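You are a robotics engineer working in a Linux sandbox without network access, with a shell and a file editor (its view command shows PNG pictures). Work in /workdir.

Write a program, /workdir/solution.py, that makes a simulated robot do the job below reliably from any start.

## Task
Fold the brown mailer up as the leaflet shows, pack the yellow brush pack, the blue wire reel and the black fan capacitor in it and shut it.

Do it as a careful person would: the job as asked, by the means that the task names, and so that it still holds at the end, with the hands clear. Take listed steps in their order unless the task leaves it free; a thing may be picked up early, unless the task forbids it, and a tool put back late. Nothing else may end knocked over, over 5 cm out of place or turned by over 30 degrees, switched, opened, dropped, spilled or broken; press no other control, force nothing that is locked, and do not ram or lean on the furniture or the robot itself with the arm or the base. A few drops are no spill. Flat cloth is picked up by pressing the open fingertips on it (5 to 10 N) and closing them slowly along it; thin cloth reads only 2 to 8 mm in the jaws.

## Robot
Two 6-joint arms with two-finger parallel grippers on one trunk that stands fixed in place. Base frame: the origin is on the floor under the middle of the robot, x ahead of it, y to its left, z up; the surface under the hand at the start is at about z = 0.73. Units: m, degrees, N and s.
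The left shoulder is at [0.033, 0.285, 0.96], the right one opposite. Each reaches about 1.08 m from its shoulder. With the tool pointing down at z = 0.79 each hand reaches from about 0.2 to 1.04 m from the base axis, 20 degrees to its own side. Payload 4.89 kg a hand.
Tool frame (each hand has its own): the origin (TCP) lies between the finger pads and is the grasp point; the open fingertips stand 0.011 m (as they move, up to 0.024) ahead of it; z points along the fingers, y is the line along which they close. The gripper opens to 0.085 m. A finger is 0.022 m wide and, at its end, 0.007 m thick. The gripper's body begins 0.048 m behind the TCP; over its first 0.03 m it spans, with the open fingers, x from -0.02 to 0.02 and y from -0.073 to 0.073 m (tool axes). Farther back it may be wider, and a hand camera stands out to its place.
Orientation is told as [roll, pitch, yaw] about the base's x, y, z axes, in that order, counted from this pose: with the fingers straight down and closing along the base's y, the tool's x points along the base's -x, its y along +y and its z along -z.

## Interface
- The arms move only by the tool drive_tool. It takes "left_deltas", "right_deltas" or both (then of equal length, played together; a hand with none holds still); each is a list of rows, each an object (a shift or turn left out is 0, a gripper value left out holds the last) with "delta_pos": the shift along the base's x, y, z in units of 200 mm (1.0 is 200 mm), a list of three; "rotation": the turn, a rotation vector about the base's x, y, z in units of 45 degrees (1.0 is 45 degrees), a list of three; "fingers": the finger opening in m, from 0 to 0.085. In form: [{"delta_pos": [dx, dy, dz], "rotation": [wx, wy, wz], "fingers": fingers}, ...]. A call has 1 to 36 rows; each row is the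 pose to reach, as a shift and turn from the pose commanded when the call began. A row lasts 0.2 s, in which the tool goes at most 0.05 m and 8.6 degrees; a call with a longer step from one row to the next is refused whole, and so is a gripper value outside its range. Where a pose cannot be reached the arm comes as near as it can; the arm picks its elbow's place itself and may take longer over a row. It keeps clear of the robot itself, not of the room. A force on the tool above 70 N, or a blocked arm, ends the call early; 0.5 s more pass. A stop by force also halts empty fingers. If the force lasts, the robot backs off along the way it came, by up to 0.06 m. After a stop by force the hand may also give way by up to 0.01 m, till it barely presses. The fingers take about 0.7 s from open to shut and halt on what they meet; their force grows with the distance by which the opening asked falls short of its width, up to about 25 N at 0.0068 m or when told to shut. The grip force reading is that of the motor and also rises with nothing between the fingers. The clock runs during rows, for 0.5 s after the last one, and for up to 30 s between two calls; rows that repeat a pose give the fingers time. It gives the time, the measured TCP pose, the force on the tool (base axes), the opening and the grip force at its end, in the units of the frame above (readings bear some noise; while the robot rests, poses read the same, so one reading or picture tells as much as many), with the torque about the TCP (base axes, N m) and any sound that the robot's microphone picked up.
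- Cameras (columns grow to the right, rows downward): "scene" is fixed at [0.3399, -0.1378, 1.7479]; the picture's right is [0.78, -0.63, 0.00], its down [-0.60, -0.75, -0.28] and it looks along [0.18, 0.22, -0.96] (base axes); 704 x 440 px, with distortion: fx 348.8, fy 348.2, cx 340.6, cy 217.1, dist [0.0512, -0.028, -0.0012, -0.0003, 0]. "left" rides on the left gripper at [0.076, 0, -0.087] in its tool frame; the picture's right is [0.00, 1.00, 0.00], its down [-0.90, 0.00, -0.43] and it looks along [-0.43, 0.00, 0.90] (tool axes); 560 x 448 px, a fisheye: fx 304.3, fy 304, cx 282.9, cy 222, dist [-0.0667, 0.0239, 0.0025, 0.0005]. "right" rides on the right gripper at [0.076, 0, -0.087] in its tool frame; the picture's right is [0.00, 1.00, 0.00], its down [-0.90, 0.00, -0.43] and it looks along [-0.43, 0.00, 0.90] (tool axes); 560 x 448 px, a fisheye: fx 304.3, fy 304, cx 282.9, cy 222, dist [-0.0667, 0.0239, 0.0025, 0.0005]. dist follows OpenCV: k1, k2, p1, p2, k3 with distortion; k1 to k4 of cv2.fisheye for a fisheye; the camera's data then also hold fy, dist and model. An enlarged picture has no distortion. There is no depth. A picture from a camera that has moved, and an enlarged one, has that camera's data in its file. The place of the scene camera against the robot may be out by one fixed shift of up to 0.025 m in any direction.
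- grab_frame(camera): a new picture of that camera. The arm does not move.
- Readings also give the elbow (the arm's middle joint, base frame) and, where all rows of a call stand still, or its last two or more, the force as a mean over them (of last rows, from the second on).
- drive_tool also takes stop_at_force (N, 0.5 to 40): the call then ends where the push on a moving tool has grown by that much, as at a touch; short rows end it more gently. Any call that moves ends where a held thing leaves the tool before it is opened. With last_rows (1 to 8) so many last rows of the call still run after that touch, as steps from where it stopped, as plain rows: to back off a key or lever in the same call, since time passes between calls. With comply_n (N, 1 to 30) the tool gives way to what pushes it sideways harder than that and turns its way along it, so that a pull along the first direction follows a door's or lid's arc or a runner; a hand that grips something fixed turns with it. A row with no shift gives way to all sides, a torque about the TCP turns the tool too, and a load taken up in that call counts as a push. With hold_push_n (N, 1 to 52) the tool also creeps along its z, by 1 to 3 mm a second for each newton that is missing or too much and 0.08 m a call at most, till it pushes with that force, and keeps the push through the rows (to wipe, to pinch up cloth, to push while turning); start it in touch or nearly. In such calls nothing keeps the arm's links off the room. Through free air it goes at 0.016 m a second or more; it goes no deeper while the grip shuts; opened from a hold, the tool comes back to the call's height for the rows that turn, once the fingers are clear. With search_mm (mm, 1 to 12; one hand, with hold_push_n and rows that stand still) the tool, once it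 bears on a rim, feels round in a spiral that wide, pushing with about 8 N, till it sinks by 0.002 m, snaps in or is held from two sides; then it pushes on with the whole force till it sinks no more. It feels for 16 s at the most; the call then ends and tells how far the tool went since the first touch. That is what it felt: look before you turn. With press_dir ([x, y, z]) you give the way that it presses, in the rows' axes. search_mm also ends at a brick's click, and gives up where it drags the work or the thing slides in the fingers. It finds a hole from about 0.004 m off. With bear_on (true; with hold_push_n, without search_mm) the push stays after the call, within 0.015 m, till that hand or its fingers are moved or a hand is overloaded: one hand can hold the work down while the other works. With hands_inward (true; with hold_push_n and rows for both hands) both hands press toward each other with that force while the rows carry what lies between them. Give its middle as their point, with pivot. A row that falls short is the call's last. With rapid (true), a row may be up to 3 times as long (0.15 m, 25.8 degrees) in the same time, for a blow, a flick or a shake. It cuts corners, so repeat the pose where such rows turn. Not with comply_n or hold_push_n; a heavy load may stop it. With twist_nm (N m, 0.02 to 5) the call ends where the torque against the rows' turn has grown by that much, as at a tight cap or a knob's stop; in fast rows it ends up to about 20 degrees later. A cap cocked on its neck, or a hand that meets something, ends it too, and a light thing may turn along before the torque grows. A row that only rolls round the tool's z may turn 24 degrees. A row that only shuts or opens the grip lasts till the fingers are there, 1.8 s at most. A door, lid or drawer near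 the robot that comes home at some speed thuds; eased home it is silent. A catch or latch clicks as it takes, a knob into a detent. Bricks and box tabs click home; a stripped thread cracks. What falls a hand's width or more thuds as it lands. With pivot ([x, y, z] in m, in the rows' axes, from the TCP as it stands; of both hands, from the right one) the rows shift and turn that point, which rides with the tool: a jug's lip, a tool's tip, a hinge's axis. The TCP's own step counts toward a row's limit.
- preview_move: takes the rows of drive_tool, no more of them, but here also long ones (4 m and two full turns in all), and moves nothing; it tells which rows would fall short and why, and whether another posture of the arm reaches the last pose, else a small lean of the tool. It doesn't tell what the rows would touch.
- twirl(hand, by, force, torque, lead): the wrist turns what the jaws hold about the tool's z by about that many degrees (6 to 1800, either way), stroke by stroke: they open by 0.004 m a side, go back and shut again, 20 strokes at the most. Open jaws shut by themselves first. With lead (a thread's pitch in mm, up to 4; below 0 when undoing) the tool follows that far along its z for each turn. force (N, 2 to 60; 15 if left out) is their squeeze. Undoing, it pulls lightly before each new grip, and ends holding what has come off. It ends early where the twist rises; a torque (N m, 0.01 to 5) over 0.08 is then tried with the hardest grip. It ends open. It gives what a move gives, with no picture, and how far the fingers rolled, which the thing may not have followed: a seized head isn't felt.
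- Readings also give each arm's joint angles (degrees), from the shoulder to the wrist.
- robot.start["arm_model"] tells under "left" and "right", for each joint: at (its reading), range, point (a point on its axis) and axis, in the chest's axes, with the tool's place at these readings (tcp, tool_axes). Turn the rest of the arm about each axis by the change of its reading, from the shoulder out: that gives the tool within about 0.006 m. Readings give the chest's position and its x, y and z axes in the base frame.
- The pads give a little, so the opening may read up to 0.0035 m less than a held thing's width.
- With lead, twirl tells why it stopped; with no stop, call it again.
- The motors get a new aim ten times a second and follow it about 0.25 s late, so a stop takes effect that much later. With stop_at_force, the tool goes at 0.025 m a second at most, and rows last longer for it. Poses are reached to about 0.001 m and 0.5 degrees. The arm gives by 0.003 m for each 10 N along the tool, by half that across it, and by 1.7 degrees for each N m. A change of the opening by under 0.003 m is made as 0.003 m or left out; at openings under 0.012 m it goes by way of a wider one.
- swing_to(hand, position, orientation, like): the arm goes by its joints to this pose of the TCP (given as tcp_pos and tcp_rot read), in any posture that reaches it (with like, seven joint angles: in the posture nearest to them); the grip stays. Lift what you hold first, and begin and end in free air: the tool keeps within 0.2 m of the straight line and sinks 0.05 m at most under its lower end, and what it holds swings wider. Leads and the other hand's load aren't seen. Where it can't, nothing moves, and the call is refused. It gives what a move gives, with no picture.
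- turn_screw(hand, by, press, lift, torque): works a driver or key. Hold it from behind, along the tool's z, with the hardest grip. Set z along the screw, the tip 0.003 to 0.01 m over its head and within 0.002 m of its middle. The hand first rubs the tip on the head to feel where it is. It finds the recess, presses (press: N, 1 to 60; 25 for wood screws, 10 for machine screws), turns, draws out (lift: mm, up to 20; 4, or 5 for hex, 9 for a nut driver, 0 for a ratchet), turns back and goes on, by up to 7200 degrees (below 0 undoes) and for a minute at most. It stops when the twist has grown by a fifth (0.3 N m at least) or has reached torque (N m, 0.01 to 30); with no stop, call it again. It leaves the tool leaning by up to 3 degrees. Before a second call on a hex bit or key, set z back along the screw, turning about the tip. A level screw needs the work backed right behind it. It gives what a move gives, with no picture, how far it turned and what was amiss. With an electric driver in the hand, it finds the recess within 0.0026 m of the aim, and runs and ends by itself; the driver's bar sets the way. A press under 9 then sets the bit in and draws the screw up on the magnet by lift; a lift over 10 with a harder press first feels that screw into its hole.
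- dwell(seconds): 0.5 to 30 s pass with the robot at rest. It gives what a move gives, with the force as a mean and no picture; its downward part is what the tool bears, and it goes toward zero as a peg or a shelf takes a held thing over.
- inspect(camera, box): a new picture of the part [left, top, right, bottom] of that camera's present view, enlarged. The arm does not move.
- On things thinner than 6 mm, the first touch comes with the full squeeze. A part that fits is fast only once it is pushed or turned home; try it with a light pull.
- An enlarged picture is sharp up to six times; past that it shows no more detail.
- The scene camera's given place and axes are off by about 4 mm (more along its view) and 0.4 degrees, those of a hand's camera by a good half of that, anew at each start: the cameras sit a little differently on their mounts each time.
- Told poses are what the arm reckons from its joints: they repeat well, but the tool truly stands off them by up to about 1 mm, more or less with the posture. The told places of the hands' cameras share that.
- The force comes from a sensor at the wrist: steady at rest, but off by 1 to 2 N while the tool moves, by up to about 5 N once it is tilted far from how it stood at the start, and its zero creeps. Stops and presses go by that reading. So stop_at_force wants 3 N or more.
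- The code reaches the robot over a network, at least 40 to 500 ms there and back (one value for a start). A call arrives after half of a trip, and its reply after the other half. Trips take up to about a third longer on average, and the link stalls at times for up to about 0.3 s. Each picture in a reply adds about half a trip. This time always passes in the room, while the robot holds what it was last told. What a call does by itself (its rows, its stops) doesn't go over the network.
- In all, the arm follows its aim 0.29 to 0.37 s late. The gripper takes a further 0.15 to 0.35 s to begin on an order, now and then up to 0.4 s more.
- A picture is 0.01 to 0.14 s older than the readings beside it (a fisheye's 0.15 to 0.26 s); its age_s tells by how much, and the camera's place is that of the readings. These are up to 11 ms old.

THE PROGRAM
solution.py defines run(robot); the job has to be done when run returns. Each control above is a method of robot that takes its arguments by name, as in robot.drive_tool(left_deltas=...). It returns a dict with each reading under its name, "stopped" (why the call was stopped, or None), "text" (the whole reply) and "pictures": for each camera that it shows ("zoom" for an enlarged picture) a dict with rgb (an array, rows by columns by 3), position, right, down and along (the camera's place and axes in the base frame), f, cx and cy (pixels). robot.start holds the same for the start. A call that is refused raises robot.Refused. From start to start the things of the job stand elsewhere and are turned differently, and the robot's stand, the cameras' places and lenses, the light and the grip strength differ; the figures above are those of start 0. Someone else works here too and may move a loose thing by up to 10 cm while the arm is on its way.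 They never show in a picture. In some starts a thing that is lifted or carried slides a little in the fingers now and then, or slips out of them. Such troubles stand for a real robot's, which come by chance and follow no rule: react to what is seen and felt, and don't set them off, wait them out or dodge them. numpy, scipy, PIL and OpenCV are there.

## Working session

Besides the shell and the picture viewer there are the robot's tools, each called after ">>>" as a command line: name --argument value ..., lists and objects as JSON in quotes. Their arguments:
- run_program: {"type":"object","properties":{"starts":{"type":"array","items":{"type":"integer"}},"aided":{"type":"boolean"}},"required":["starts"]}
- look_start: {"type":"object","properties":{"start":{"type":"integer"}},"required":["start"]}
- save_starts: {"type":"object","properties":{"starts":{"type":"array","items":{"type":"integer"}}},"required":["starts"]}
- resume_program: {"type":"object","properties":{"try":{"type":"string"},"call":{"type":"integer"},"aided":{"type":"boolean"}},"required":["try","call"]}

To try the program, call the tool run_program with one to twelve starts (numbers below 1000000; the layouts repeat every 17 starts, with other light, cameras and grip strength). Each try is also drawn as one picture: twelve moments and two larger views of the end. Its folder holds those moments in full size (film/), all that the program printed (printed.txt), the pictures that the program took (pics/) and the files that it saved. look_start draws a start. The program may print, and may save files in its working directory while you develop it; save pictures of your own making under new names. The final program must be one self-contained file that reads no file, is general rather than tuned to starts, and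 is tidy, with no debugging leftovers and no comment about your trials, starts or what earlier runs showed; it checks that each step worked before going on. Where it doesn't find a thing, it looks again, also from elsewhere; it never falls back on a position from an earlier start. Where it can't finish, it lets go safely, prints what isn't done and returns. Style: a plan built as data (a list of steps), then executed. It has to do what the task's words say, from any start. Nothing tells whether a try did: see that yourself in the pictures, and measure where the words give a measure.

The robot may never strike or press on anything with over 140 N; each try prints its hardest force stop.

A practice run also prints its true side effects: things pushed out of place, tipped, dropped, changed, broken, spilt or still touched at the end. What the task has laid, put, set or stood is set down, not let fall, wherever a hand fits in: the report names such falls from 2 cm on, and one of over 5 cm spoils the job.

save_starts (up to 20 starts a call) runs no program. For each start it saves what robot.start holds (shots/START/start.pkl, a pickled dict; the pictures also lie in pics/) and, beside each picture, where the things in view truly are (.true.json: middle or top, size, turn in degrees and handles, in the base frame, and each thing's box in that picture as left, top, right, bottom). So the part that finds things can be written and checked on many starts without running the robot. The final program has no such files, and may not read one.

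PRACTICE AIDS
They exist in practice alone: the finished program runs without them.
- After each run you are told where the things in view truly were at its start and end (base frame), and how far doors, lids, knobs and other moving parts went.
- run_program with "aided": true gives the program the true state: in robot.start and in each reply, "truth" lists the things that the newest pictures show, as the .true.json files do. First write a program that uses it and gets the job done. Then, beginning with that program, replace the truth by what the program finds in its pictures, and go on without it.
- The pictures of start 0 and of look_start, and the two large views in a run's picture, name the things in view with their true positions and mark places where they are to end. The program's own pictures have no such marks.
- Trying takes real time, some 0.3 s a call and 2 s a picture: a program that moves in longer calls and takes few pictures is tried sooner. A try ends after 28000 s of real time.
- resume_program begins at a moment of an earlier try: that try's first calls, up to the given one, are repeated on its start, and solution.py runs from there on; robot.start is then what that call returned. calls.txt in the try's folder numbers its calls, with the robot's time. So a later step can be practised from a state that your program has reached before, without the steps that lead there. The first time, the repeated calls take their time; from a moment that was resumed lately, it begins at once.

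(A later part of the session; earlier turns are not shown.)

>>> run_program --starts '[222,223,224,225,226,227]' --aided false

```text
start 222: the program ran to its end; ended at 704 s after 303 calls; force stops 0; side effects: none; picture: runs/047_start222/film.png
truly, at the start (base frame, m): brown mailer middle [0.683, 0.057, 0.731], turned -81.0 degrees; yellow brush pack middle [0.644, -0.346, 0.738], turned 118.0 degrees; brown mailer inside top [0.687, 0.057, 0.733], turned -81.0 degrees; blue wire reel middle [0.819, -0.273, 0.738], turned 70.0 degrees; black fan capacitor middle [0.748, 0.377, 0.738], turned 116.0 degrees; brown mailer right inner wall middle [0.717, -0.16, 0.731], turned to 0.0 degrees (shut 90.0, open 0.0); brown mailer left outer wall middle [0.662, 0.195, 0.731], turned to 0.0 degrees (shut 90.0, open 0.0); brown mailer left wall top middle [0.655, 0.234, 0.731], turned to 0.0 degrees (shut 90.0, open 0.0); brown mailer left front ear middle [0.565, 0.169, 0.731], turned to -0.0 degrees (shut 90.0, open 0.0); brown mailer left inner wall middle [0.649, 0.273, 0.731], turned to 0.0 degrees (shut 90.0, open 0.0); brown mailer right wall top middle [0.711, -0.121, 0.731], turned to 0.0 degrees (shut 90.0, open 0.0); brown mailer left back ear middle [0.761, 0.199, 0.731], turned to 0.0 degrees (shut 90.0, open 0.0); brown mailer front wall middle [0.584, 0.041, 0.731], turned to 0.0 degrees (shut 90.0, open 0.0); brown mailer right outer wall middle [0.705, -0.082, 0.731], turned to 0.0 degrees (shut 90.0, open 0.0); brown mailer right front ear middle [0.605, -0.086, 0.731], turned to -0.0 degrees (shut 90.0, open 0.0); brown mailer back wall middle [0.783, 0.072, 0.731], turned to -0.0 degrees (shut 90.0, open 0.0)
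truly, at the end (base frame, m): brown mailer middle [0.626, -0.001, 0.731], turned -90.0 degrees; brown mailer right wall top middle [0.625, -0.102, 0.804], turned to 94.3 degrees (shut 90.0, open 0.0); brown mailer left wall top middle [0.627, 0.099, 0.804], turned to 92.6 degrees (shut 90.0, open 0.0); brown mailer lid middle [0.626, -0.001, 0.803], turned to 90.3 degrees (shut 90.0, open 0.0); brown mailer right lid wing middle [0.626, -0.091, 0.776], turned to 94.1 degrees (shut 90.0, open 0.0); brown mailer left lid wing middle [0.627, 0.088, 0.776], turned to 95.0 degrees (shut 90.0, open 0.0); brown mailer right outer wall middle [0.625, -0.105, 0.768], turned to 89.7 degrees (shut 90.0, open 0.0); brown mailer left outer wall middle [0.627, 0.102, 0.768], turned to 89.6 degrees (shut 90.0, open 0.0); brown mailer right inner wall middle [0.625, -0.098, 0.768], turned to 85.1 degrees (shut 90.0, open 0.0); brown mailer left inner wall middle [0.627, 0.095, 0.768], turned to 86.9 degrees (shut 90.0, open 0.0); brown mailer tuck flap middle [0.565, -0.001, 0.769], turned to 89.4 degrees (shut 90.0, open 0.0); brown mailer front wall middle [0.562, -0.001, 0.768], turned to 89.3 degrees (shut 90.0, open 0.0); brown mailer back wall middle [0.69, -0.002, 0.768], turned to 91.0 degrees (shut 90.0, open 0.0)
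truly, parts that move: brown mailer right inner wall turns from 90 (shut) to 0 (open) degrees: 0 at the start, 0 to 109.2 on the way, 85.1 at the end; brown mailer left outer wall turns from 90 (shut) to 0 (open) degrees: 0 at the start, -0.1 to 90.4 on the way, 89.6 at the end; brown mailer left wall top turns from 90 (shut) to 0 (open) degrees: 0 at the start, -0.4 to 99.5 on the way, 92.6 at the end; brown mailer left front ear turns from 90 (shut) to 0 (open) degrees: -0 at the start, -27.2 to 155.1 on the way, 89.6 at the end; brown mailer left inner wall turns from 90 (shut) to 0 (open) degrees: 0 at the start, 0 to 107.5 on the way, 86.9 at the end; brown mailer right wall top turns from 90 (shut) to 0 (open) degrees: 0 at the start, 0 to 99.1 on the way, 94.3 at the end; brown mailer left back ear turns from 90 (shut) to 0 (open) degrees: 0 at the start, -3.8 to 154.3 on the way, 89.6 at the end; brown mailer front wall turns from 90 (shut) to 0 (open) degrees: 0 at the start, -4.9 to 146.3 on the way, 89.3 at the end
Done.

start 223: the program ran to its end; ended at 691 s after 305 calls; force stops 0; side effects: none; picture: runs/047_start223/film.png
truly, at the start (base frame, m): brown mailer middle [0.474, 0.119, 0.731], turned -70.0 degrees; yellow brush pack middle [0.496, -0.244, 0.738], turned -27.0 degrees; brown mailer inside top [0.478, 0.12, 0.733], turned -70.0 degrees; blue wire reel middle [0.579, -0.189, 0.738], turned -89.0 degrees; black fan capacitor middle [0.567, 0.447, 0.738], turned -126.0 degrees; brown mailer right inner wall middle [0.55, -0.087, 0.731], turned to 0.0 degrees (shut 90.0, open 0.0); brown mailer left lid wing middle [0.621, 0.3, 0.731], turned to 0.0 degrees (shut 90.0, open 0.0); brown mailer left back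 ear middle [0.523, 0.274, 0.731], turned to 0.0 degrees (shut 90.0, open 0.0); brown mailer right wall top middle [0.536, -0.05, 0.731], turned to 0.0 degrees (shut 90.0, open 0.0); brown mailer right outer wall middle [0.522, -0.013, 0.731], turned to 0.0 degrees (shut 90.0, open 0.0); brown mailer lid middle [0.661, 0.188, 0.731], turned to -0.0 degrees (shut 90.0, open 0.0); brown mailer back wall middle [0.569, 0.154, 0.731], turned to -0.0 degrees (shut 90.0, open 0.0); brown mailer right front ear middle [0.425, -0.036, 0.731], turned to -0.0 degrees (shut 90.0, open 0.0); brown mailer left outer wall middle [0.426, 0.25, 0.731], turned to 0.0 degrees (shut 90.0, open 0.0); brown mailer right back ear middle [0.612, 0.032, 0.731], turned to 0.0 degrees (shut 90.0, open 0.0); brown mailer left wall top middle [0.412, 0.288, 0.731], turned to 0.0 degrees (shut 90.0, open 0.0)
truly, at the end (base frame, m): brown mailer right wall top middle [0.497, -0.029, 0.804], turned to 91.5 degrees (shut 90.0, open 0.0); brown mailer left wall top middle [0.5, 0.171, 0.804], turned to 91.6 degrees (shut 90.0, open 0.0); brown mailer lid middle [0.499, 0.071, 0.803], turned to 90.7 degrees (shut 90.0, open 0.0); brown mailer right lid wing middle [0.498, -0.019, 0.775], turned to 94.6 degrees (shut 90.0, open 0.0); brown mailer left lid wing middle [0.501, 0.16, 0.775], turned to 96.1 degrees (shut 90.0, open 0.0); brown mailer right outer wall middle [0.497, -0.032, 0.768], turned to 89.6 degrees (shut 90.0, open 0.0); brown mailer left outer wall middle [0.5, 0.175, 0.768], turned to 89.6 degrees (shut 90.0, open 0.0); brown mailer right inner wall middle [0.498, -0.025, 0.768], turned to 87.9 degrees (shut 90.0, open 0.0); brown mailer left inner wall middle [0.5, 0.167,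 0.768], turned to 87.8 degrees (shut 90.0, open 0.0); brown mailer front wall middle [0.434, 0.072, 0.768], turned to 89.3 degrees (shut 90.0, open 0.0); brown mailer back wall middle [0.562, 0.07, 0.768], turned to 91.0 degrees (shut 90.0, open 0.0)
truly, parts that move: brown mailer right inner wall turns from 90 (shut) to 0 (open) degrees: 0 at the start, 0 to 108.9 on the way, 87.9 at the end; brown mailer left lid wing turns from 90 (shut) to 0 (open) degrees: 0 at the start, 0 to 164.1 on the way, 96.1 at the end; brown mailer left back ear turns from 90 (shut) to 0 (open) degrees: 0 at the start, -3.6 to 155 on the way, 89.6 at the end; brown mailer right wall top turns from 90 (shut) to 0 (open) degrees: 0 at the start, 0 to 99.6 on the way, 91.5 at the end; brown mailer right outer wall turns from 90 (shut) to 0 (open) degrees: 0 at the start, -0.7 to 90.4 on the way, 89.6 at the end; brown mailer lid turns from 90 (shut) to 0 (open) degrees: -0 at the start, -8.1 to 90.7 on the way, 90.7 at the end; brown mailer back wall turns from 90 (shut) to 0 (open) degrees: -0 at the start, -1 to 91 on the way, 91 at the end; brown mailer right front ear turns from 90 (shut) to 0 (open) degrees: -0 at the start, -27.9 to 155.5 on the way, 89.6 at the end
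pack the blue wire reel: the blue wire reel is not in the fingers
pack the blue wire reel: the blue wire reel is not in the box
Done.

start 224: the program ran to its end; ended at 685 s after 321 calls; force stops 0; side effects: none; picture: runs/047_start224/film.png
truly, at the start (base frame, m): brown mailer middle [0.552, 0.105, 0.731], turned -116.0 degrees; yellow brush pack middle [0.548, -0.265, 0.738], turned -127.0 degrees; brown mailer inside top [0.556, 0.104, 0.733], turned -116.0 degrees; blue wire reel middle [0.692, -0.303, 0.738], turned 126.0 degrees; black fan capacitor middle [0.615, 0.382, 0.738], turned -179.0 degrees; brown mailer left front ear middle [0.519, 0.265, 0.731], turned to -0.0 degrees (shut 90.0, open 0.0); brown mailer left outer wall middle [0.613, 0.232, 0.731], turned to 0.0 degrees (shut 90.0, open 0.0); brown mailer left wall top middle [0.63, 0.268, 0.731], turned to 0.0 degrees (shut 90.0, open 0.0); brown mailer right inner wall middle [0.457, -0.092, 0.731], turned to 0.0 degrees (shut 90.0, open 0.0); brown mailer left inner wall middle [0.647, 0.303, 0.731], turned to 0.0 degrees (shut 90.0, open 0.0); brown mailer right back ear middle [0.586, -0.054, 0.731], turned to 0.0 degrees (shut 90.0, open 0.0); brown mailer right wall top middle [0.474, -0.057, 0.731], turned to 0.0 degrees (shut 90.0, open 0.0); brown mailer front wall middle [0.462, 0.149, 0.731], turned to 0.0 degrees (shut 90.0, open 0.0); brown mailer right outer wall middle [0.492, -0.021, 0.731], turned to 0.0 degrees (shut 90.0, open 0.0); brown mailer right lid wing middle [0.681, -0.089, 0.731], turned to 0.0 degrees (shut 90.0, open 0.0); brown mailer left back ear middle [0.698, 0.179, 0.731], turned to 0.0 degrees (shut 90.0, open 0.0)
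truly, at the end (base frame, m): brown mailer right wall top middle [0.516, -0.052, 0.804], turned to 94.2 degrees (shut 90.0, open 0.0); brown mailer left wall top middle [0.519, 0.148, 0.804], turned to 91.7 degrees (shut 90.0, open 0.0); brown mailer lid middle [0.518, 0.048, 0.802], turned to 90.9 degrees (shut 90.0, open 0.0); brown mailer right lid wing middle [0.517, -0.042, 0.775], turned to 94.8 degrees (shut 90.0, open 0.0); brown mailer left lid wing middle [0.52, 0.137, 0.775], turned to 94.6 degrees (shut 90.0, open 0.0); brown mailer right outer wall middle [0.516, -0.056, 0.768], turned to 89.7 degrees (shut 90.0, open 0.0); brown mailer left outer wall middle [0.519, 0.151, 0.768], turned to 89.6 degrees (shut 90.0, open 0.0); brown mailer left inner wall middle [0.519, 0.144, 0.768], turned to 87.7 degrees (shut 90.0, open 0.0); brown mailer right inner wall middle [0.516, -0.049, 0.768], turned to 85.2 degrees (shut 90.0, open 0.0); brown mailer front wall middle [0.453, 0.049, 0.768], turned to 89.3 degrees (shut 90.0, open 0.0); brown mailer back wall middle [0.581, 0.047, 0.768], turned to 91.0 degrees (shut 90.0, open 0.0)
truly, parts that move: brown mailer left front ear turns from 90 (shut) to 0 (open) degrees: -0 at the start, -27.9 to 154.9 on the way, 89.6 at the end; brown mailer left outer wall turns from 90 (shut) to 0 (open) degrees: 0 at the start, -0.1 to 90.3 on the way, 89.6 at the end; brown mailer left wall top turns from 90 (shut) to 0 (open) degrees: 0 at the start, -0.4 to 99.6 on the way, 91.7 at the end; brown mailer right inner wall turns from 90 (shut) to 0 (open) degrees: 0 at the start, -0.1 to 108.7 on the way, 85.2 at the end; brown mailer left inner wall turns from 90 (shut) to 0 (open) degrees: 0 at the start, 0 to 109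 on the way, 87.7 at the end; brown mailer right back ear turns from 90 (shut) to 0 (open) degrees: 0 at the start, -1.1 to 155.3 on the way, 89.6 at the end; brown mailer right wall top turns from 90 (shut) to 0 (open) degrees: 0 at the start, 0 to 99.5 on the way, 94.2 at the end; brown mailer front wall turns from 90 (shut) to 0 (open) degrees: 0 at the start, -5.2 to 147 on the way, 89.3 at the end
fold the tuck: the tuck rests at 1 degrees
Done.

start 225: the program ran to its end; ended at 680 s after 311 calls; force stops 0; side effects: none; picture: runs/047_start225/film.png
truly, at the start (base frame, m): brown mailer middle [0.53, 0.081, 0.731], turned -90.0 degrees; yellow brush pack middle [0.509, -0.268, 0.738], turned -179.0 degrees; brown mailer inside top [0.534, 0.081, 0.733], turned -90.0 degrees; blue wire reel middle [0.604, -0.215, 0.738], turned -136.0 degrees; black fan capacitor middle [0.59, 0.395, 0.738], turned 106.0 degrees; brown mailer right inner wall middle [0.531, -0.138, 0.731], turned to 0.0 degrees (shut 90.0, open 0.0); brown mailer right wall top middle [0.531, -0.099, 0.731], turned to 0.0 degrees (shut 90.0, open 0.0); brown mailer left inner wall middle [0.529, 0.3, 0.731], turned to 0.0 degrees (shut 90.0, open 0.0); brown mailer left wall top middle [0.529, 0.261, 0.731], turned to 0.0 degrees (shut 90.0, open 0.0); brown mailer right outer wall middle [0.531, -0.059, 0.731], turned to 0.0 degrees (shut 90.0, open 0.0); brown mailer left outer wall middle [0.529, 0.221, 0.731], turned to 0.0 degrees (shut 90.0, open 0.0); brown mailer left back ear middle [0.628, 0.211, 0.731], turned to 0.0 degrees (shut 90.0, open 0.0); brown mailer right front ear middle [0.431, -0.048, 0.731], turned to -0.0 degrees (shut 90.0,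 open 0.0); brown mailer right back ear middle [0.63, -0.047, 0.731], turned to 0.0 degrees (shut 90.0, open 0.0); brown mailer left lid wing middle [0.729, 0.202, 0.731], turned to 0.0 degrees (shut 90.0, open 0.0); brown mailer left front ear middle [0.43, 0.21, 0.731], turned to -0.0 degrees (shut 90.0, open 0.0)
truly, at the end (base frame, m): brown mailer left wall top middle [0.502, 0.141, 0.804], turned to 92.1 degrees (shut 90.0, open 0.0); brown mailer right wall top middle [0.5, -0.059, 0.804], turned to 94.4 degrees (shut 90.0, open 0.0); brown mailer lid middle [0.501, 0.041, 0.803], turned to 90.2 degrees (shut 90.0, open 0.0); brown mailer left lid wing middle [0.502, 0.131, 0.776], turned to 93.8 degrees (shut 90.0, open 0.0); brown mailer right lid wing middle [0.501, -0.049, 0.776], turned to 94.5 degrees (shut 90.0, open 0.0); brown mailer right outer wall middle [0.5, -0.062, 0.768], turned to 89.7 degrees (shut 90.0, open 0.0); brown mailer left outer wall middle [0.502, 0.145, 0.768], turned to 89.6 degrees (shut 90.0, open 0.0); brown mailer left inner wall middle [0.502, 0.138, 0.768], turned to 87.3 degrees (shut 90.0, open 0.0); brown mailer right inner wall middle [0.5, -0.055, 0.768], turned to 85.0 degrees (shut 90.0, open 0.0); brown mailer tuck flap middle [0.44, 0.042, 0.769], turned to 89.5 degrees (shut 90.0, open 0.0); brown mailer front wall middle [0.437, 0.042, 0.768], turned to 89.3 degrees (shut 90.0, open 0.0)
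truly, parts that move: brown mailer right inner wall turns from 90 (shut) to 0 (open) degrees: 0 at the start, 0 to 108.9 on the way, 85 at the end; brown mailer right wall top turns from 90 (shut) to 0 (open) degrees: 0 at the start, 0 to 99.5 on the way, 94.4 at the end; brown mailer left inner wall turns from 90 (shut) to 0 (open) degrees: 0 at the start, 0 to 106 on the way, 87.3 at the end; brown mailer left wall top turns from 90 (shut) to 0 (open) degrees: 0 at the start, -0.5 to 99.6 on the way, 92.1 at the end; brown mailer right outer wall turns from 90 (shut) to 0 (open) degrees: 0 at the start, -0.2 to 90.4 on the way, 89.7 at the end; brown mailer left outer wall turns from 90 (shut) to 0 (open) degrees: 0 at the start, -0.1 to 90.4 on the way, 89.6 at the end; brown mailer left back ear turns from 90 (shut) to 0 (open) degrees: 0 at the start, -3.9 to 152.8 on the way, 89.6 at the end; brown mailer right front ear turns from 90 (shut) to 0 (open) degrees: -0 at the start, -27.9 to 155.9 on the way, 89.6 at the end
pack the blue wire reel: the blue wire reel is not in the fingers
pack the blue wire reel: the blue wire reel is not in the box
Done.

start 226: the program ran to its end; ended at 818 s after 333 calls; force stops 0; side effects: none; picture: runs/047_start226/film.png
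truly, at the start (base frame, m): brown mailer middle [0.611, -0.004, 0.731], turned -76.0 degrees; yellow brush pack middle [0.665, -0.383, 0.738], turned -13.0 degrees; brown mailer inside top [0.615, -0.003, 0.733], turned -76.0 degrees; blue wire reel middle [0.771, -0.325, 0.738], turned 22.0 degrees; black fan capacitor middle [0.721, 0.313, 0.738], turned 35.0 degrees; brown mailer left outer wall middle [0.577, 0.132, 0.731], turned to 0.0 degrees (shut 90.0, open 0.0); brown mailer left wall top middle [0.568, 0.171, 0.731], turned to 0.0 degrees (shut 90.0, open 0.0); brown mailer left inner wall middle [0.558, 0.209, 0.731], turned to 0.0 degrees (shut 90.0, open 0.0); brown mailer right front ear middle [0.546, -0.153, 0.731], turned to -0.0 degrees (shut 90.0, open 0.0); brown mailer left back ear middle [0.676, 0.145, 0.731], turned to 0.0 degrees (shut 90.0, open 0.0); brown mailer left front ear middle [0.484, 0.097, 0.731], turned to -0.0 degrees (shut 90.0, open 0.0); brown mailer right inner wall middle [0.664, -0.216, 0.731], turned to 0.0 degrees (shut 90.0, open 0.0); brown mailer right wall top middle [0.655, -0.178, 0.731], turned to 0.0 degrees (shut 90.0, open 0.0); brown mailer right outer wall middle [0.645, -0.14, 0.731], turned to 0.0 degrees (shut 90.0, open 0.0); brown mailer back wall middle [0.709, 0.021, 0.731], turned to -0.0 degrees (shut 90.0, open 0.0); brown mailer front wall middle [0.514, -0.028, 0.731], turned to 0.0 degrees (shut 90.0, open 0.0)
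truly, at the end (base frame, m): brown mailer right wall top middle [0.609, -0.1, 0.804], turned to 91.2 degrees (shut 90.0, open 0.0); brown mailer left wall top middle [0.611, 0.1, 0.804], turned to 92.1 degrees (shut 90.0, open 0.0); brown mailer lid middle [0.61, 0.0, 0.803], turned to 90.3 degrees (shut 90.0, open 0.0); brown mailer right lid wing middle [0.61, -0.089, 0.776], turned to 96.7 degrees (shut 90.0, open 0.0); brown mailer left lid wing middle [0.611, 0.089, 0.776], turned to 95.3 degrees (shut 90.0, open 0.0); brown mailer right outer wall middle [0.609, -0.104, 0.768], turned to 89.6 degrees (shut 90.0, open 0.0); brown mailer left outer wall middle [0.611, 0.103, 0.768], turned to 89.6 degrees (shut 90.0, open 0.0); brown mailer right inner wall middle [0.609, -0.096, 0.768], turned to 88.2 degrees (shut 90.0, open 0.0); brown mailer left inner wall middle [0.611, 0.096, 0.768], turned to 87.4 degrees (shut 90.0, open 0.0); brown mailer tuck flap middle [0.548, 0.0, 0.769], turned to 89.4 degrees (shut 90.0, open 0.0); brown mailer front wall middle [0.545, 0.001, 0.768], turned to 89.3 degrees (shut 90.0, open 0.0); brown mailer back wall middle [0.673, -0.001, 0.768], turned to 91.0 degrees (shut 90.0, open 0.0)
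truly, parts that move: brown mailer left outer wall turns from 90 (shut) to 0 (open) degrees: 0 at the start, -0.1 to 90.4 on the way, 89.6 at the end; brown mailer left wall top turns from 90 (shut) to 0 (open) degrees: 0 at the start, -0.4 to 99.6 on the way, 92.1 at the end; brown mailer left inner wall turns from 90 (shut) to 0 (open) degrees: 0 at the start, -0.1 to 108.7 on the way, 87.4 at the end; brown mailer right front ear turns from 90 (shut) to 0 (open) degrees: -0 at the start, -27.9 to 154 on the way, 89.6 at the end; brown mailer left back ear turns from 90 (shut) to 0 (open) degrees: 0 at the start, -3.8 to 154.5 on the way, 89.6 at the end; brown mailer left front ear turns from 90 (shut) to 0 (open) degrees: -0 at the start, -27.9 to 154.3 on the way, 89.6 at the end; brown mailer right inner wall turns from 90 (shut) to 0 (open) degrees: 0 at the start, 0 to 109.6 on the way, 88.2 at the end; brown mailer right wall top turns from 90 (shut) to 0 (open) degrees: 0 at the start, 0 to 99.6 on the way, 91.2 at the end
pack the blue wire reel: a move did not reach its end (stopped in row 11 (right hand): the held thing left the tool; the commanded pose is now the measured one)
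pack the blue wire reel: the blue wire reel is not in the box
Done.

start 227: the program ran to its end; ended at 730 s after 307 calls; force stops 0; side effects: none; picture: runs/047_start227/film.png
truly, at the start (base frame, m): brown mailer middle [0.591, 0.105, 0.731], turned -119.0 degrees; yellow brush pack middle [0.562, -0.237, 0.738], turned 37.0 degrees; brown mailer inside top [0.594, 0.103, 0.733], turned -119.0 degrees; blue wire reel middle [0.723, -0.173, 0.738], turned -67.0 degrees; black fan capacitor middle [0.645, 0.458, 0.738], turned -44.0 degrees; brown mailer left front ear middle [0.566, 0.266, 0.731], turned to -0.0 degrees (shut 90.0, open 0.0); brown mailer left outer wall middle [0.658, 0.228, 0.731], turned to 0.0 degrees (shut 90.0, open 0.0); brown mailer left wall top middle [0.677, 0.263, 0.731], turned to 0.0 degrees (shut 90.0, open 0.0); brown mailer front wall middle [0.503, 0.153, 0.731], turned to 0.0 degrees (shut 90.0, open 0.0); brown mailer left inner wall middle [0.696, 0.297, 0.731], turned to 0.0 degrees (shut 90.0, open 0.0); brown mailer right inner wall middle [0.485, -0.087, 0.731], turned to 0.0 degrees (shut 90.0, open 0.0); brown mailer left back ear middle [0.74, 0.17, 0.731], turned to 0.0 degrees (shut 90.0, open 0.0); brown mailer right wall top middle [0.504, -0.053, 0.731], turned to 0.0 degrees (shut 90.0, open 0.0); brown mailer right back ear middle [0.616, -0.056, 0.731], turned to 0.0 degrees (shut 90.0, open 0.0); brown mailer right outer wall middle [0.523, -0.018, 0.731], turned to 0.0 degrees (shut 90.0, open 0.0); brown mailer back wall middle [0.679, 0.057, 0.731], turned to -0.0 degrees (shut 90.0, open 0.0)
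truly, at the end (base frame, m): brown mailer right wall top middle [0.568, -0.022, 0.805], turned to 90.3 degrees (shut 90.0, open 0.0); brown mailer left wall top middle [0.571, 0.178, 0.804], turned to 92.1 degrees (shut 90.0, open 0.0); brown mailer lid middle [0.57, 0.078, 0.803], turned to 90.4 degrees (shut 90.0, open 0.0); brown mailer right lid wing middle [0.569, -0.012, 0.776], turned to 95.0 degrees (shut 90.0, open 0.0); brown mailer left lid wing middle [0.571, 0.168, 0.776], turned to 93.9 degrees (shut 90.0, open 0.0); brown mailer right outer wall middle [0.568, -0.026, 0.768], turned to 89.6 degrees (shut 90.0, open 0.0); brown mailer right inner wall middle [0.568, -0.018, 0.768], turned to 89.1 degrees (shut 90.0, open 0.0); brown mailer left outer wall middle [0.571, 0.181, 0.768], turned to 89.6 degrees (shut 90.0, open 0.0); brown mailer left inner wall middle [0.57, 0.174, 0.768], turned to 87.3 degrees (shut 90.0, open 0.0); brown mailer tuck flap middle [0.508, 0.079, 0.768], turned to 89.3 degrees (shut 90.0, open 0.0); brown mailer front wall middle [0.505, 0.079, 0.768], turned to 89.3 degrees (shut 90.0, open 0.0); brown mailer back wall middle [0.633, 0.077, 0.768], turned to 91.0 degrees (shut 90.0, open 0.0)
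truly, parts that move: brown mailer left front ear turns from 90 (shut) to 0 (open) degrees: -0 at the start, -27.9 to 155.4 on the way, 89.6 at the end; brown mailer left outer wall turns from 90 (shut) to 0 (open) degrees: 0 at the start, -0.1 to 90.4 on the way, 89.6 at the end; brown mailer left wall top turns from 90 (shut) to 0 (open) degrees: 0 at the start, -0.9 to 99.7 on the way, 92.1 at the end; brown mailer front wall turns from 90 (shut) to 0 (open) degrees: 0 at the start, -4.9 to 146.8 on the way, 89.3 at the end; brown mailer left inner wall turns from 90 (shut) to 0 (open) degrees: 0 at the start, 0 to 109.3 on the way, 87.3 at the end; brown mailer right inner wall turns from 90 (shut) to 0 (open) degrees: 0 at the start, 0 to 109.3 on the way, 89.1 at the end; brown mailer left back ear turns from 90 (shut) to 0 (open) degrees: 0 at the start, -3.9 to 151.4 on the way, 89.6 at the end; brown mailer right wall top turns from 90 (shut) to 0 (open) degrees: 0 at the start, 0 to 99.6 on the way, 90.3 at the end
Done.
```

```bash
cd /workdir; md5sum solution.py old/final3.py; wc solution.py; ls; cat chk.py
```

```text
6905e5612bfb37718676e9c79491c373  solution.py
6905e5612bfb37718676e9c79491c373  old/final3.py
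 1442  8885 73004 solution.py
__pycache__
chk.py
ex
geom.py
lib.py
m1.png
m2.png
mk.sh
old
pics
rep
runs
see
shots
show_truth.py
solution.py
src
start0
table.py
vis.py
import sys,glob,os,cv2,numpy as np
cols=[]
for r in sorted(sum((glob.glob(f'/workdir/runs/{a}_*') for a in sys.argv[1:]),[])):
    P=sorted(glob.glob(r+'/pics/*_left.png')); R=sorted(glob.glob(r+'/pics/*_right.png'))
    a=cv2.imread(P[-5])[10:210,170:370]; b=cv2.imread(R[-1])[10:210,190:390]
    c=np.vstack([cv2.resize(x,None,fx=1.3,fy=1.3,interpolation=cv2.INTER_CUBIC) for x in (a,b)]); cv2.putText(c,r[-3:],(4,18),0,.6,(255,255,255),2); cols.append(c)
    print(r[-3:],len(P)+len(R),'pics;',open(r+'/printed.txt').read().strip().replace('\n',' / ')[-300:])
while len(cols)%6: cols.append(0*cols[0])
cv2.imwrite('/tmp/chk.png',np.vstack([np.hstack(cols[i:i+6]) for i in range(0,len(cols),6)]))
```

```bash
cd /workdir; python3 chk.py 047; ls runs | tail -20
```

```text
222 56 pics; Done.
223 59 pics; pack the blue wire reel: the blue wire reel is not in the fingers / pack the blue wire reel: the blue wire reel is not in the box / Done.
224 57 pics; fold the tuck: the tuck rests at 1 degrees / Done.
225 58 pics; pack the blue wire reel: the blue wire reel is not in the fingers / pack the blue wire reel: the blue wire reel is not in the box / Done.
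226 62 pics; pack the blue wire reel: a move did not reach its end (stopped in row 11 (right hand): the held thing left the tool; the commanded pose is now the measured one) / pack the blue wire reel: the blue wire reel is not in the box / Done.
227 57 pics; Done.
043_start212
043_start213
043_start214
043_start215
044_start216
044_start217
044_start218
044_start219
044_start220
044_start221
045_start220
046_start110
046_start126
046_start220
047_start222
047_start223
047_start224
047_start225
047_start226
047_start227
```

View /tmp/chk.png

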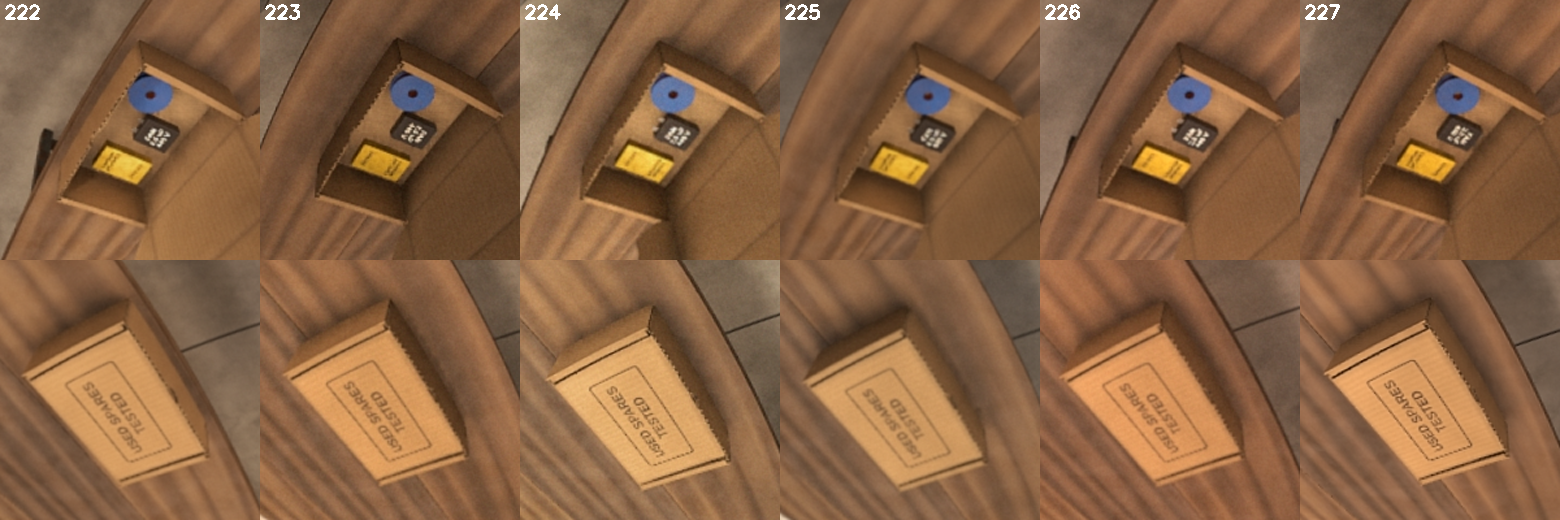

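```bash
cd /workdir; ls runs/047_start223 runs/047_start223/pics | head -150; cat runs/047_start223/calls.txt | tail -90
```

```text
runs/047_start223:
calls.txt
film
film.png
pics
printed.txt
solution.py

runs/047_start223/pics:
000_left.json
000_left.png
000_right.json
000_right.png
000_scene.json
000_scene.png
002_left.json
002_left.png
003_right.json
003_right.png
006_left.json
006_left.png
007_right.json
007_right.png
018_left.json
018_left.png
019_right.json
019_right.png
022_left.json
022_left.png
023_right.json
023_right.png
026_left.json
026_left.png
027_right.json
027_right.png
030_left.json
030_left.png
031_right.json
031_right.png
041_left.json
041_left.png
042_right.json
042_right.png
051_left.json
051_left.png
052_right.json
052_right.png
055_left.json
055_left.png
056_right.json
056_right.png
080_left.json
080_left.png
081_right.json
081_right.png
096_left.json
096_left.png
097_right.json
097_right.png
112_left.json
112_left.png
113_right.json
113_right.png
128_left.json
128_left.png
129_right.json
129_right.png
143_left.json
143_left.png
144_right.json
144_right.png
159_left.json
159_left.png
160_right.json
160_right.png
187_left.json
187_left.png
188_right.json
188_right.png
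221_left.json
221_left.png
222_right.json
222_right.png
229_left.json
229_left.png
230_right.json
230_right.png
232_right.json
232_right.png
246_left.json
246_left.png
247_right.json
247_right.png
250_right.json
250_right.png
256_left.json
256_left.png
257_right.json
257_right.png
259_right.json
259_right.png
274_left.json
274_left.png
275_right.json
275_right.png
278_left.json
278_left.png
280_left.json
280_left.png
292_left.json
292_left.png
293_right.json
293_right.png
307_left.json
307_left.png
308_right.json
308_right.png
322_left.json
322_left.png
323_right.json
323_right.png
336_left.json
336_left.png
337_right.json
337_right.png
353_left.json
353_left.png
354_right.json
354_right.png
216 483.5 s drive_tool
217 483.7 s grab_frame
218 486.0 s drive_tool
219 488.2 s drive_tool
220 490.6 s drive_tool
221 496.9 s drive_tool
222 500.1 s drive_tool
223 501.1 s drive_tool
224 503.1 s drive_tool
225 504.5 s drive_tool
226 506.5 s drive_tool
227 509.7 s drive_tool
228 512.7 s drive_tool
229 514.6 s drive_tool
230 517.6 s drive_tool
231 517.8 s grab_frame
232 518.0 s grab_frame
233 523.7 s drive_tool
234 523.9 s grab_frame
235 527.5 s drive_tool
236 527.6 s grab_frame
237 530.0 s drive_tool
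238 532.2 s drive_tool
239 534.6 s drive_tool
240 541.0 s drive_tool
241 544.0 s drive_tool
242 545.0 s drive_tool
243 547.1 s drive_tool
244 548.6 s drive_tool
245 550.4 s drive_tool
246 553.4 s drive_tool
247 553.5 s grab_frame
248 553.8 s grab_frame
249 557.3 s drive_tool
250 561.0 s drive_tool
251 562.4 s drive_tool
252 563.6 s drive_tool
253 564.8 s drive_tool
254 566.0 s drive_tool
255 567.2 s drive_tool
256 572.5 s drive_tool
257 578.2 s dwell
258 581.0 s drive_tool
259 582.6 s drive_tool
260 585.9 s drive_tool
261 586.0 s grab_frame
262 586.3 s grab_frame
263 589.6 s drive_tool
264 593.2 s drive_tool
265 594.6 s drive_tool
266 595.8 s drive_tool
267 597.0 s drive_tool
268 598.2 s drive_tool
269 599.5 s drive_tool
270 604.7 s drive_tool
271 610.3 s dwell
272 614.0 s drive_tool
273 615.6 s drive_tool
274 618.9 s drive_tool
275 619.0 s grab_frame
276 619.3 s grab_frame
277 621.3 s drive_tool
278 624.9 s drive_tool
279 626.3 s drive_tool
280 627.5 s drive_tool
281 628.7 s drive_tool
282 629.9 s drive_tool
283 634.5 s drive_tool
284 638.0 s drive_tool
285 641.2 s drive_tool
286 642.8 s drive_tool
287 646.9 s drive_tool
288 647.1 s grab_frame
289 647.4 s grab_frame
290 650.1 s drive_tool
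291 653.7 s drive_tool
292 655.1 s drive_tool
293 656.4 s drive_tool
294 657.6 s drive_tool
295 658.8 s drive_tool
296 662.8 s drive_tool
297 667.4 s drive_tool
298 670.0 s drive_tool
299 672.9 s drive_tool
300 681.5 s dwell
301 684.4 s drive_tool
302 686.0 s drive_tool
303 690.1 s drive_tool
304 690.3 s grab_frame
305 690.6 s grab_frame
```

```bash
cd /workdir; grep -n "def \|^class " solution.py
```

```text
22:class Trouble(Exception):
26:def sin(a):
30:def cos(a):
34:def vec(*x):
38:def unit(x):
42:def turn(rotation_vector):
46:def turn_between(a, b):
50:def nearest_turn(yaw):
55:def ramp(x, xs, ys):
59:def span(a, b, step):
74:def tip_ahead(opening):
79:def tool(at, yaw=0.0, lean=(0.0, 0.0), w=0.0, part=(0.0, 0.0, 0.0)):
88:def touching(at, out, yaw, lean):
94:def one_finger(at, lean, w=85.0):
99:def fingertips(pose):
103:def shifted(pose, by):
107:def mirrored(pose, side):
115:class Frame:
118:    def __init__(self, x, y, z, yaw):
121:    def to_base(self, points):
124:    def from_base(self, points):
127:    def place(self, pose):
130:    def moved(self, dx=0.0, dy=0.0, dz=0.0, turned=0.0):
134:class Arms:
137:    def __init__(self, robot):
142:    def reading(self, side, name):
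145:    def opening(self, side):
148:    def pose(self, side):
153:    def force(self, side):
156:    def _rows(self, start, poses, step, swing):
167:    def _take_stock(self, reply, short=()):
175:    def move(self, paths, step=45.0, swing=8.4, jolts=1, **options):
208:    def play(self, paths, **options):
213:    def grip(self, side, opening):
218:    def wait(self, seconds):
221:    def press(self, side, force, gap, rest=None, stiffness=3.2):
237:    def bear_down(self, side, force, gap):
247:    def lower(self, side, depth, force=6.0):
273:def rectangle(u0, u1, v0, v1):
277:def cut_blank():
290:    def add(name, parent, hinge, axis, outline, flip=(1, 1), crease=None):
315:def chart_blank():
323:def dot_rims():
335:def dot_faces():
347:class Mailer:
350:    def __init__(self, frame, folds):
359:    def place(self, panels, points):
363:    def hit(self, eye, rays):
373:def blank_distance(points):
379:def outline_of(item, margin=0.0):
399:class View:
402:    def __init__(self, name, picture):
419:    def mount(self, error):
424:    def guess_card(self):
431:    def know_card(self, card):
439:    def rate(self, colour):
449:    def _bent(self, angle):
452:    def pixels(self, points):
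457:    def rays(self, pixels):
464:    def on_level(self, pixels, z):
469:def read(image, pixels):
478:def panel_shades(view, mailer):
487:def find_borders(view, mailer, reach):
490:    def seen(points):
522:def refine(views, build, leeway, reaches):
526:    def misses(changes):
545:def best_place(views, ratings, mailer, reach, swing):
559:def best_folds(views, mailer, creases):
562:    def merit_of(panels):
584:def match_item(view, item, z):
586:    def match(frames):
608:def lettering(view, item, frame):
615:class Eyes:
618:    def __init__(self, robot):
625:    def mailer(self):
628:    def view(self, name):
635:    def fit(self, views, reaches=(14, 9, 5, 3, 3)):
637:        def build(changes):
650:    def learn_card(self, views, frame):
665:    def find_blank(self, views):
667:        def build(changes):
683:    def refold(self, views, groups):
690:    def follow(self, views, worked):
709:    def expect(self, creases, angle):
712:    def lock(self, creases):
717:    def find_edge(self, views):
734:    def edge(self, y):
737:    def in_box(self, points):
740:    def find_item(self, item, views):
742:        def credible(alike, place):
747:        def merit(match):
779:class Job:
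780:    def __init__(self, robot):
785:    def frame(self):
788:    def placed(self, poses, side):
791:    def work(self, side, poses, **options):
795:    def assist(self, side, poses, **options):
799:    def both(self, side, worker, helper, **options):
802:    def here(self, hand, side=None):
808:    def view_from(self, pose, shift=(0, 0)):
818:    def look(self, worked):
826:    def let_go(self):
840:    def find_blank(self):
845:    def touch_blank(self, force):
852:    def survey(self):
867:    def way_to_edge(self):
872:        def crowding(x, y, yaw):
876:        def way(y, bend):
880:        def cost(rows):
887:    def bring_to_edge(self, slack=(4, 8, 1.5)):
907:    def overhang(self):
913:    def raise_back_wall(self):
918:        def on_front_wall(a, up=0.0):
922:        def under_lid(a, u=68, up=0.0):
943:    def raise_front_wall(self):
945:        def under(a, r):
966:    def turn_ears(self, side):
967:        def back(a):
972:        def front(a):
991:    def raise_outer_wall(self, side):
993:        def pinching(tilt, w=0.0):
997:        def under(a):
1002:        def check_pinch():
1020:    def hold_back_wall(self, side):
1022:        def on_ear(d, up):
1033:    def grip_wall(self, side):
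1040:    def ease_lid_back(self, side):
1042:        def on_lid(a):
1050:    def press_wall_top(self, side):
1058:    def squeeze_wall(self, side):
1069:    def latch_wall(self, side):
1071:        def astride(z, w, lean=-16):
1085:    def way_to_stand_wall(self, side):
1087:        def upper_finger(at, w):
1090:        def pushing(a, g):
1104:    def roll_inner_wall(self, side):
1106:        def rolling(g):
1110:        def push(poses, step=45.0):
1140:    def check_tabs(self, side):
1147:    def slide_box(self, side, goal):
1154:    def slide_back(self):
1162:    def holding(item, u, v, z, w):
1166:    def room(self, item, grasp):
1172:    def grasp_frame(self, item, former):
1174:        def merit(grasp):
1182:    def seek(self, item, views):
1190:    def hover(self, item):
1211:    def pick(self, item):
1223:    def put_in(self, item):
1243:    def in_mailer(self, item):
1247:    def berth(self, item):
1252:    def place_for(self, item):
1261:    def push_aside(self, item, side):
1263:        def beside(pushed, z):
1276:    def pack(self, item):
1286:    def is_packed(self, item):
1290:    def check_packed(self, item):
1296:    def hold_side_wall(self, side):
1302:    def leave_side_wall(self, side):
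1305:    def lid_lean(self):
1309:    def fold_wing(self, side):
1310:        def behind(a):
1324:    def nearer_side(self):
1327:    def fold_tuck(self):
1328:        def pinching(a, w=0.0, out=0.0):
1341:    def shut_lid(self):
1343:        def on_lid(a, r, face=1.5):
1346:        def on_tuck(a, t, r):
1349:        def pushing(t):
1353:        def cradling(a):
1359:        def pressing(a, w=85.0, lean=12.0):
1385:def sided(title, action, order, folds, check=None):
1408:def verify(job, step):
1417:def carry_out(job, step, attempts=4):
1419:    def goes_well(action, *arguments):
1436:def run(robot):
```

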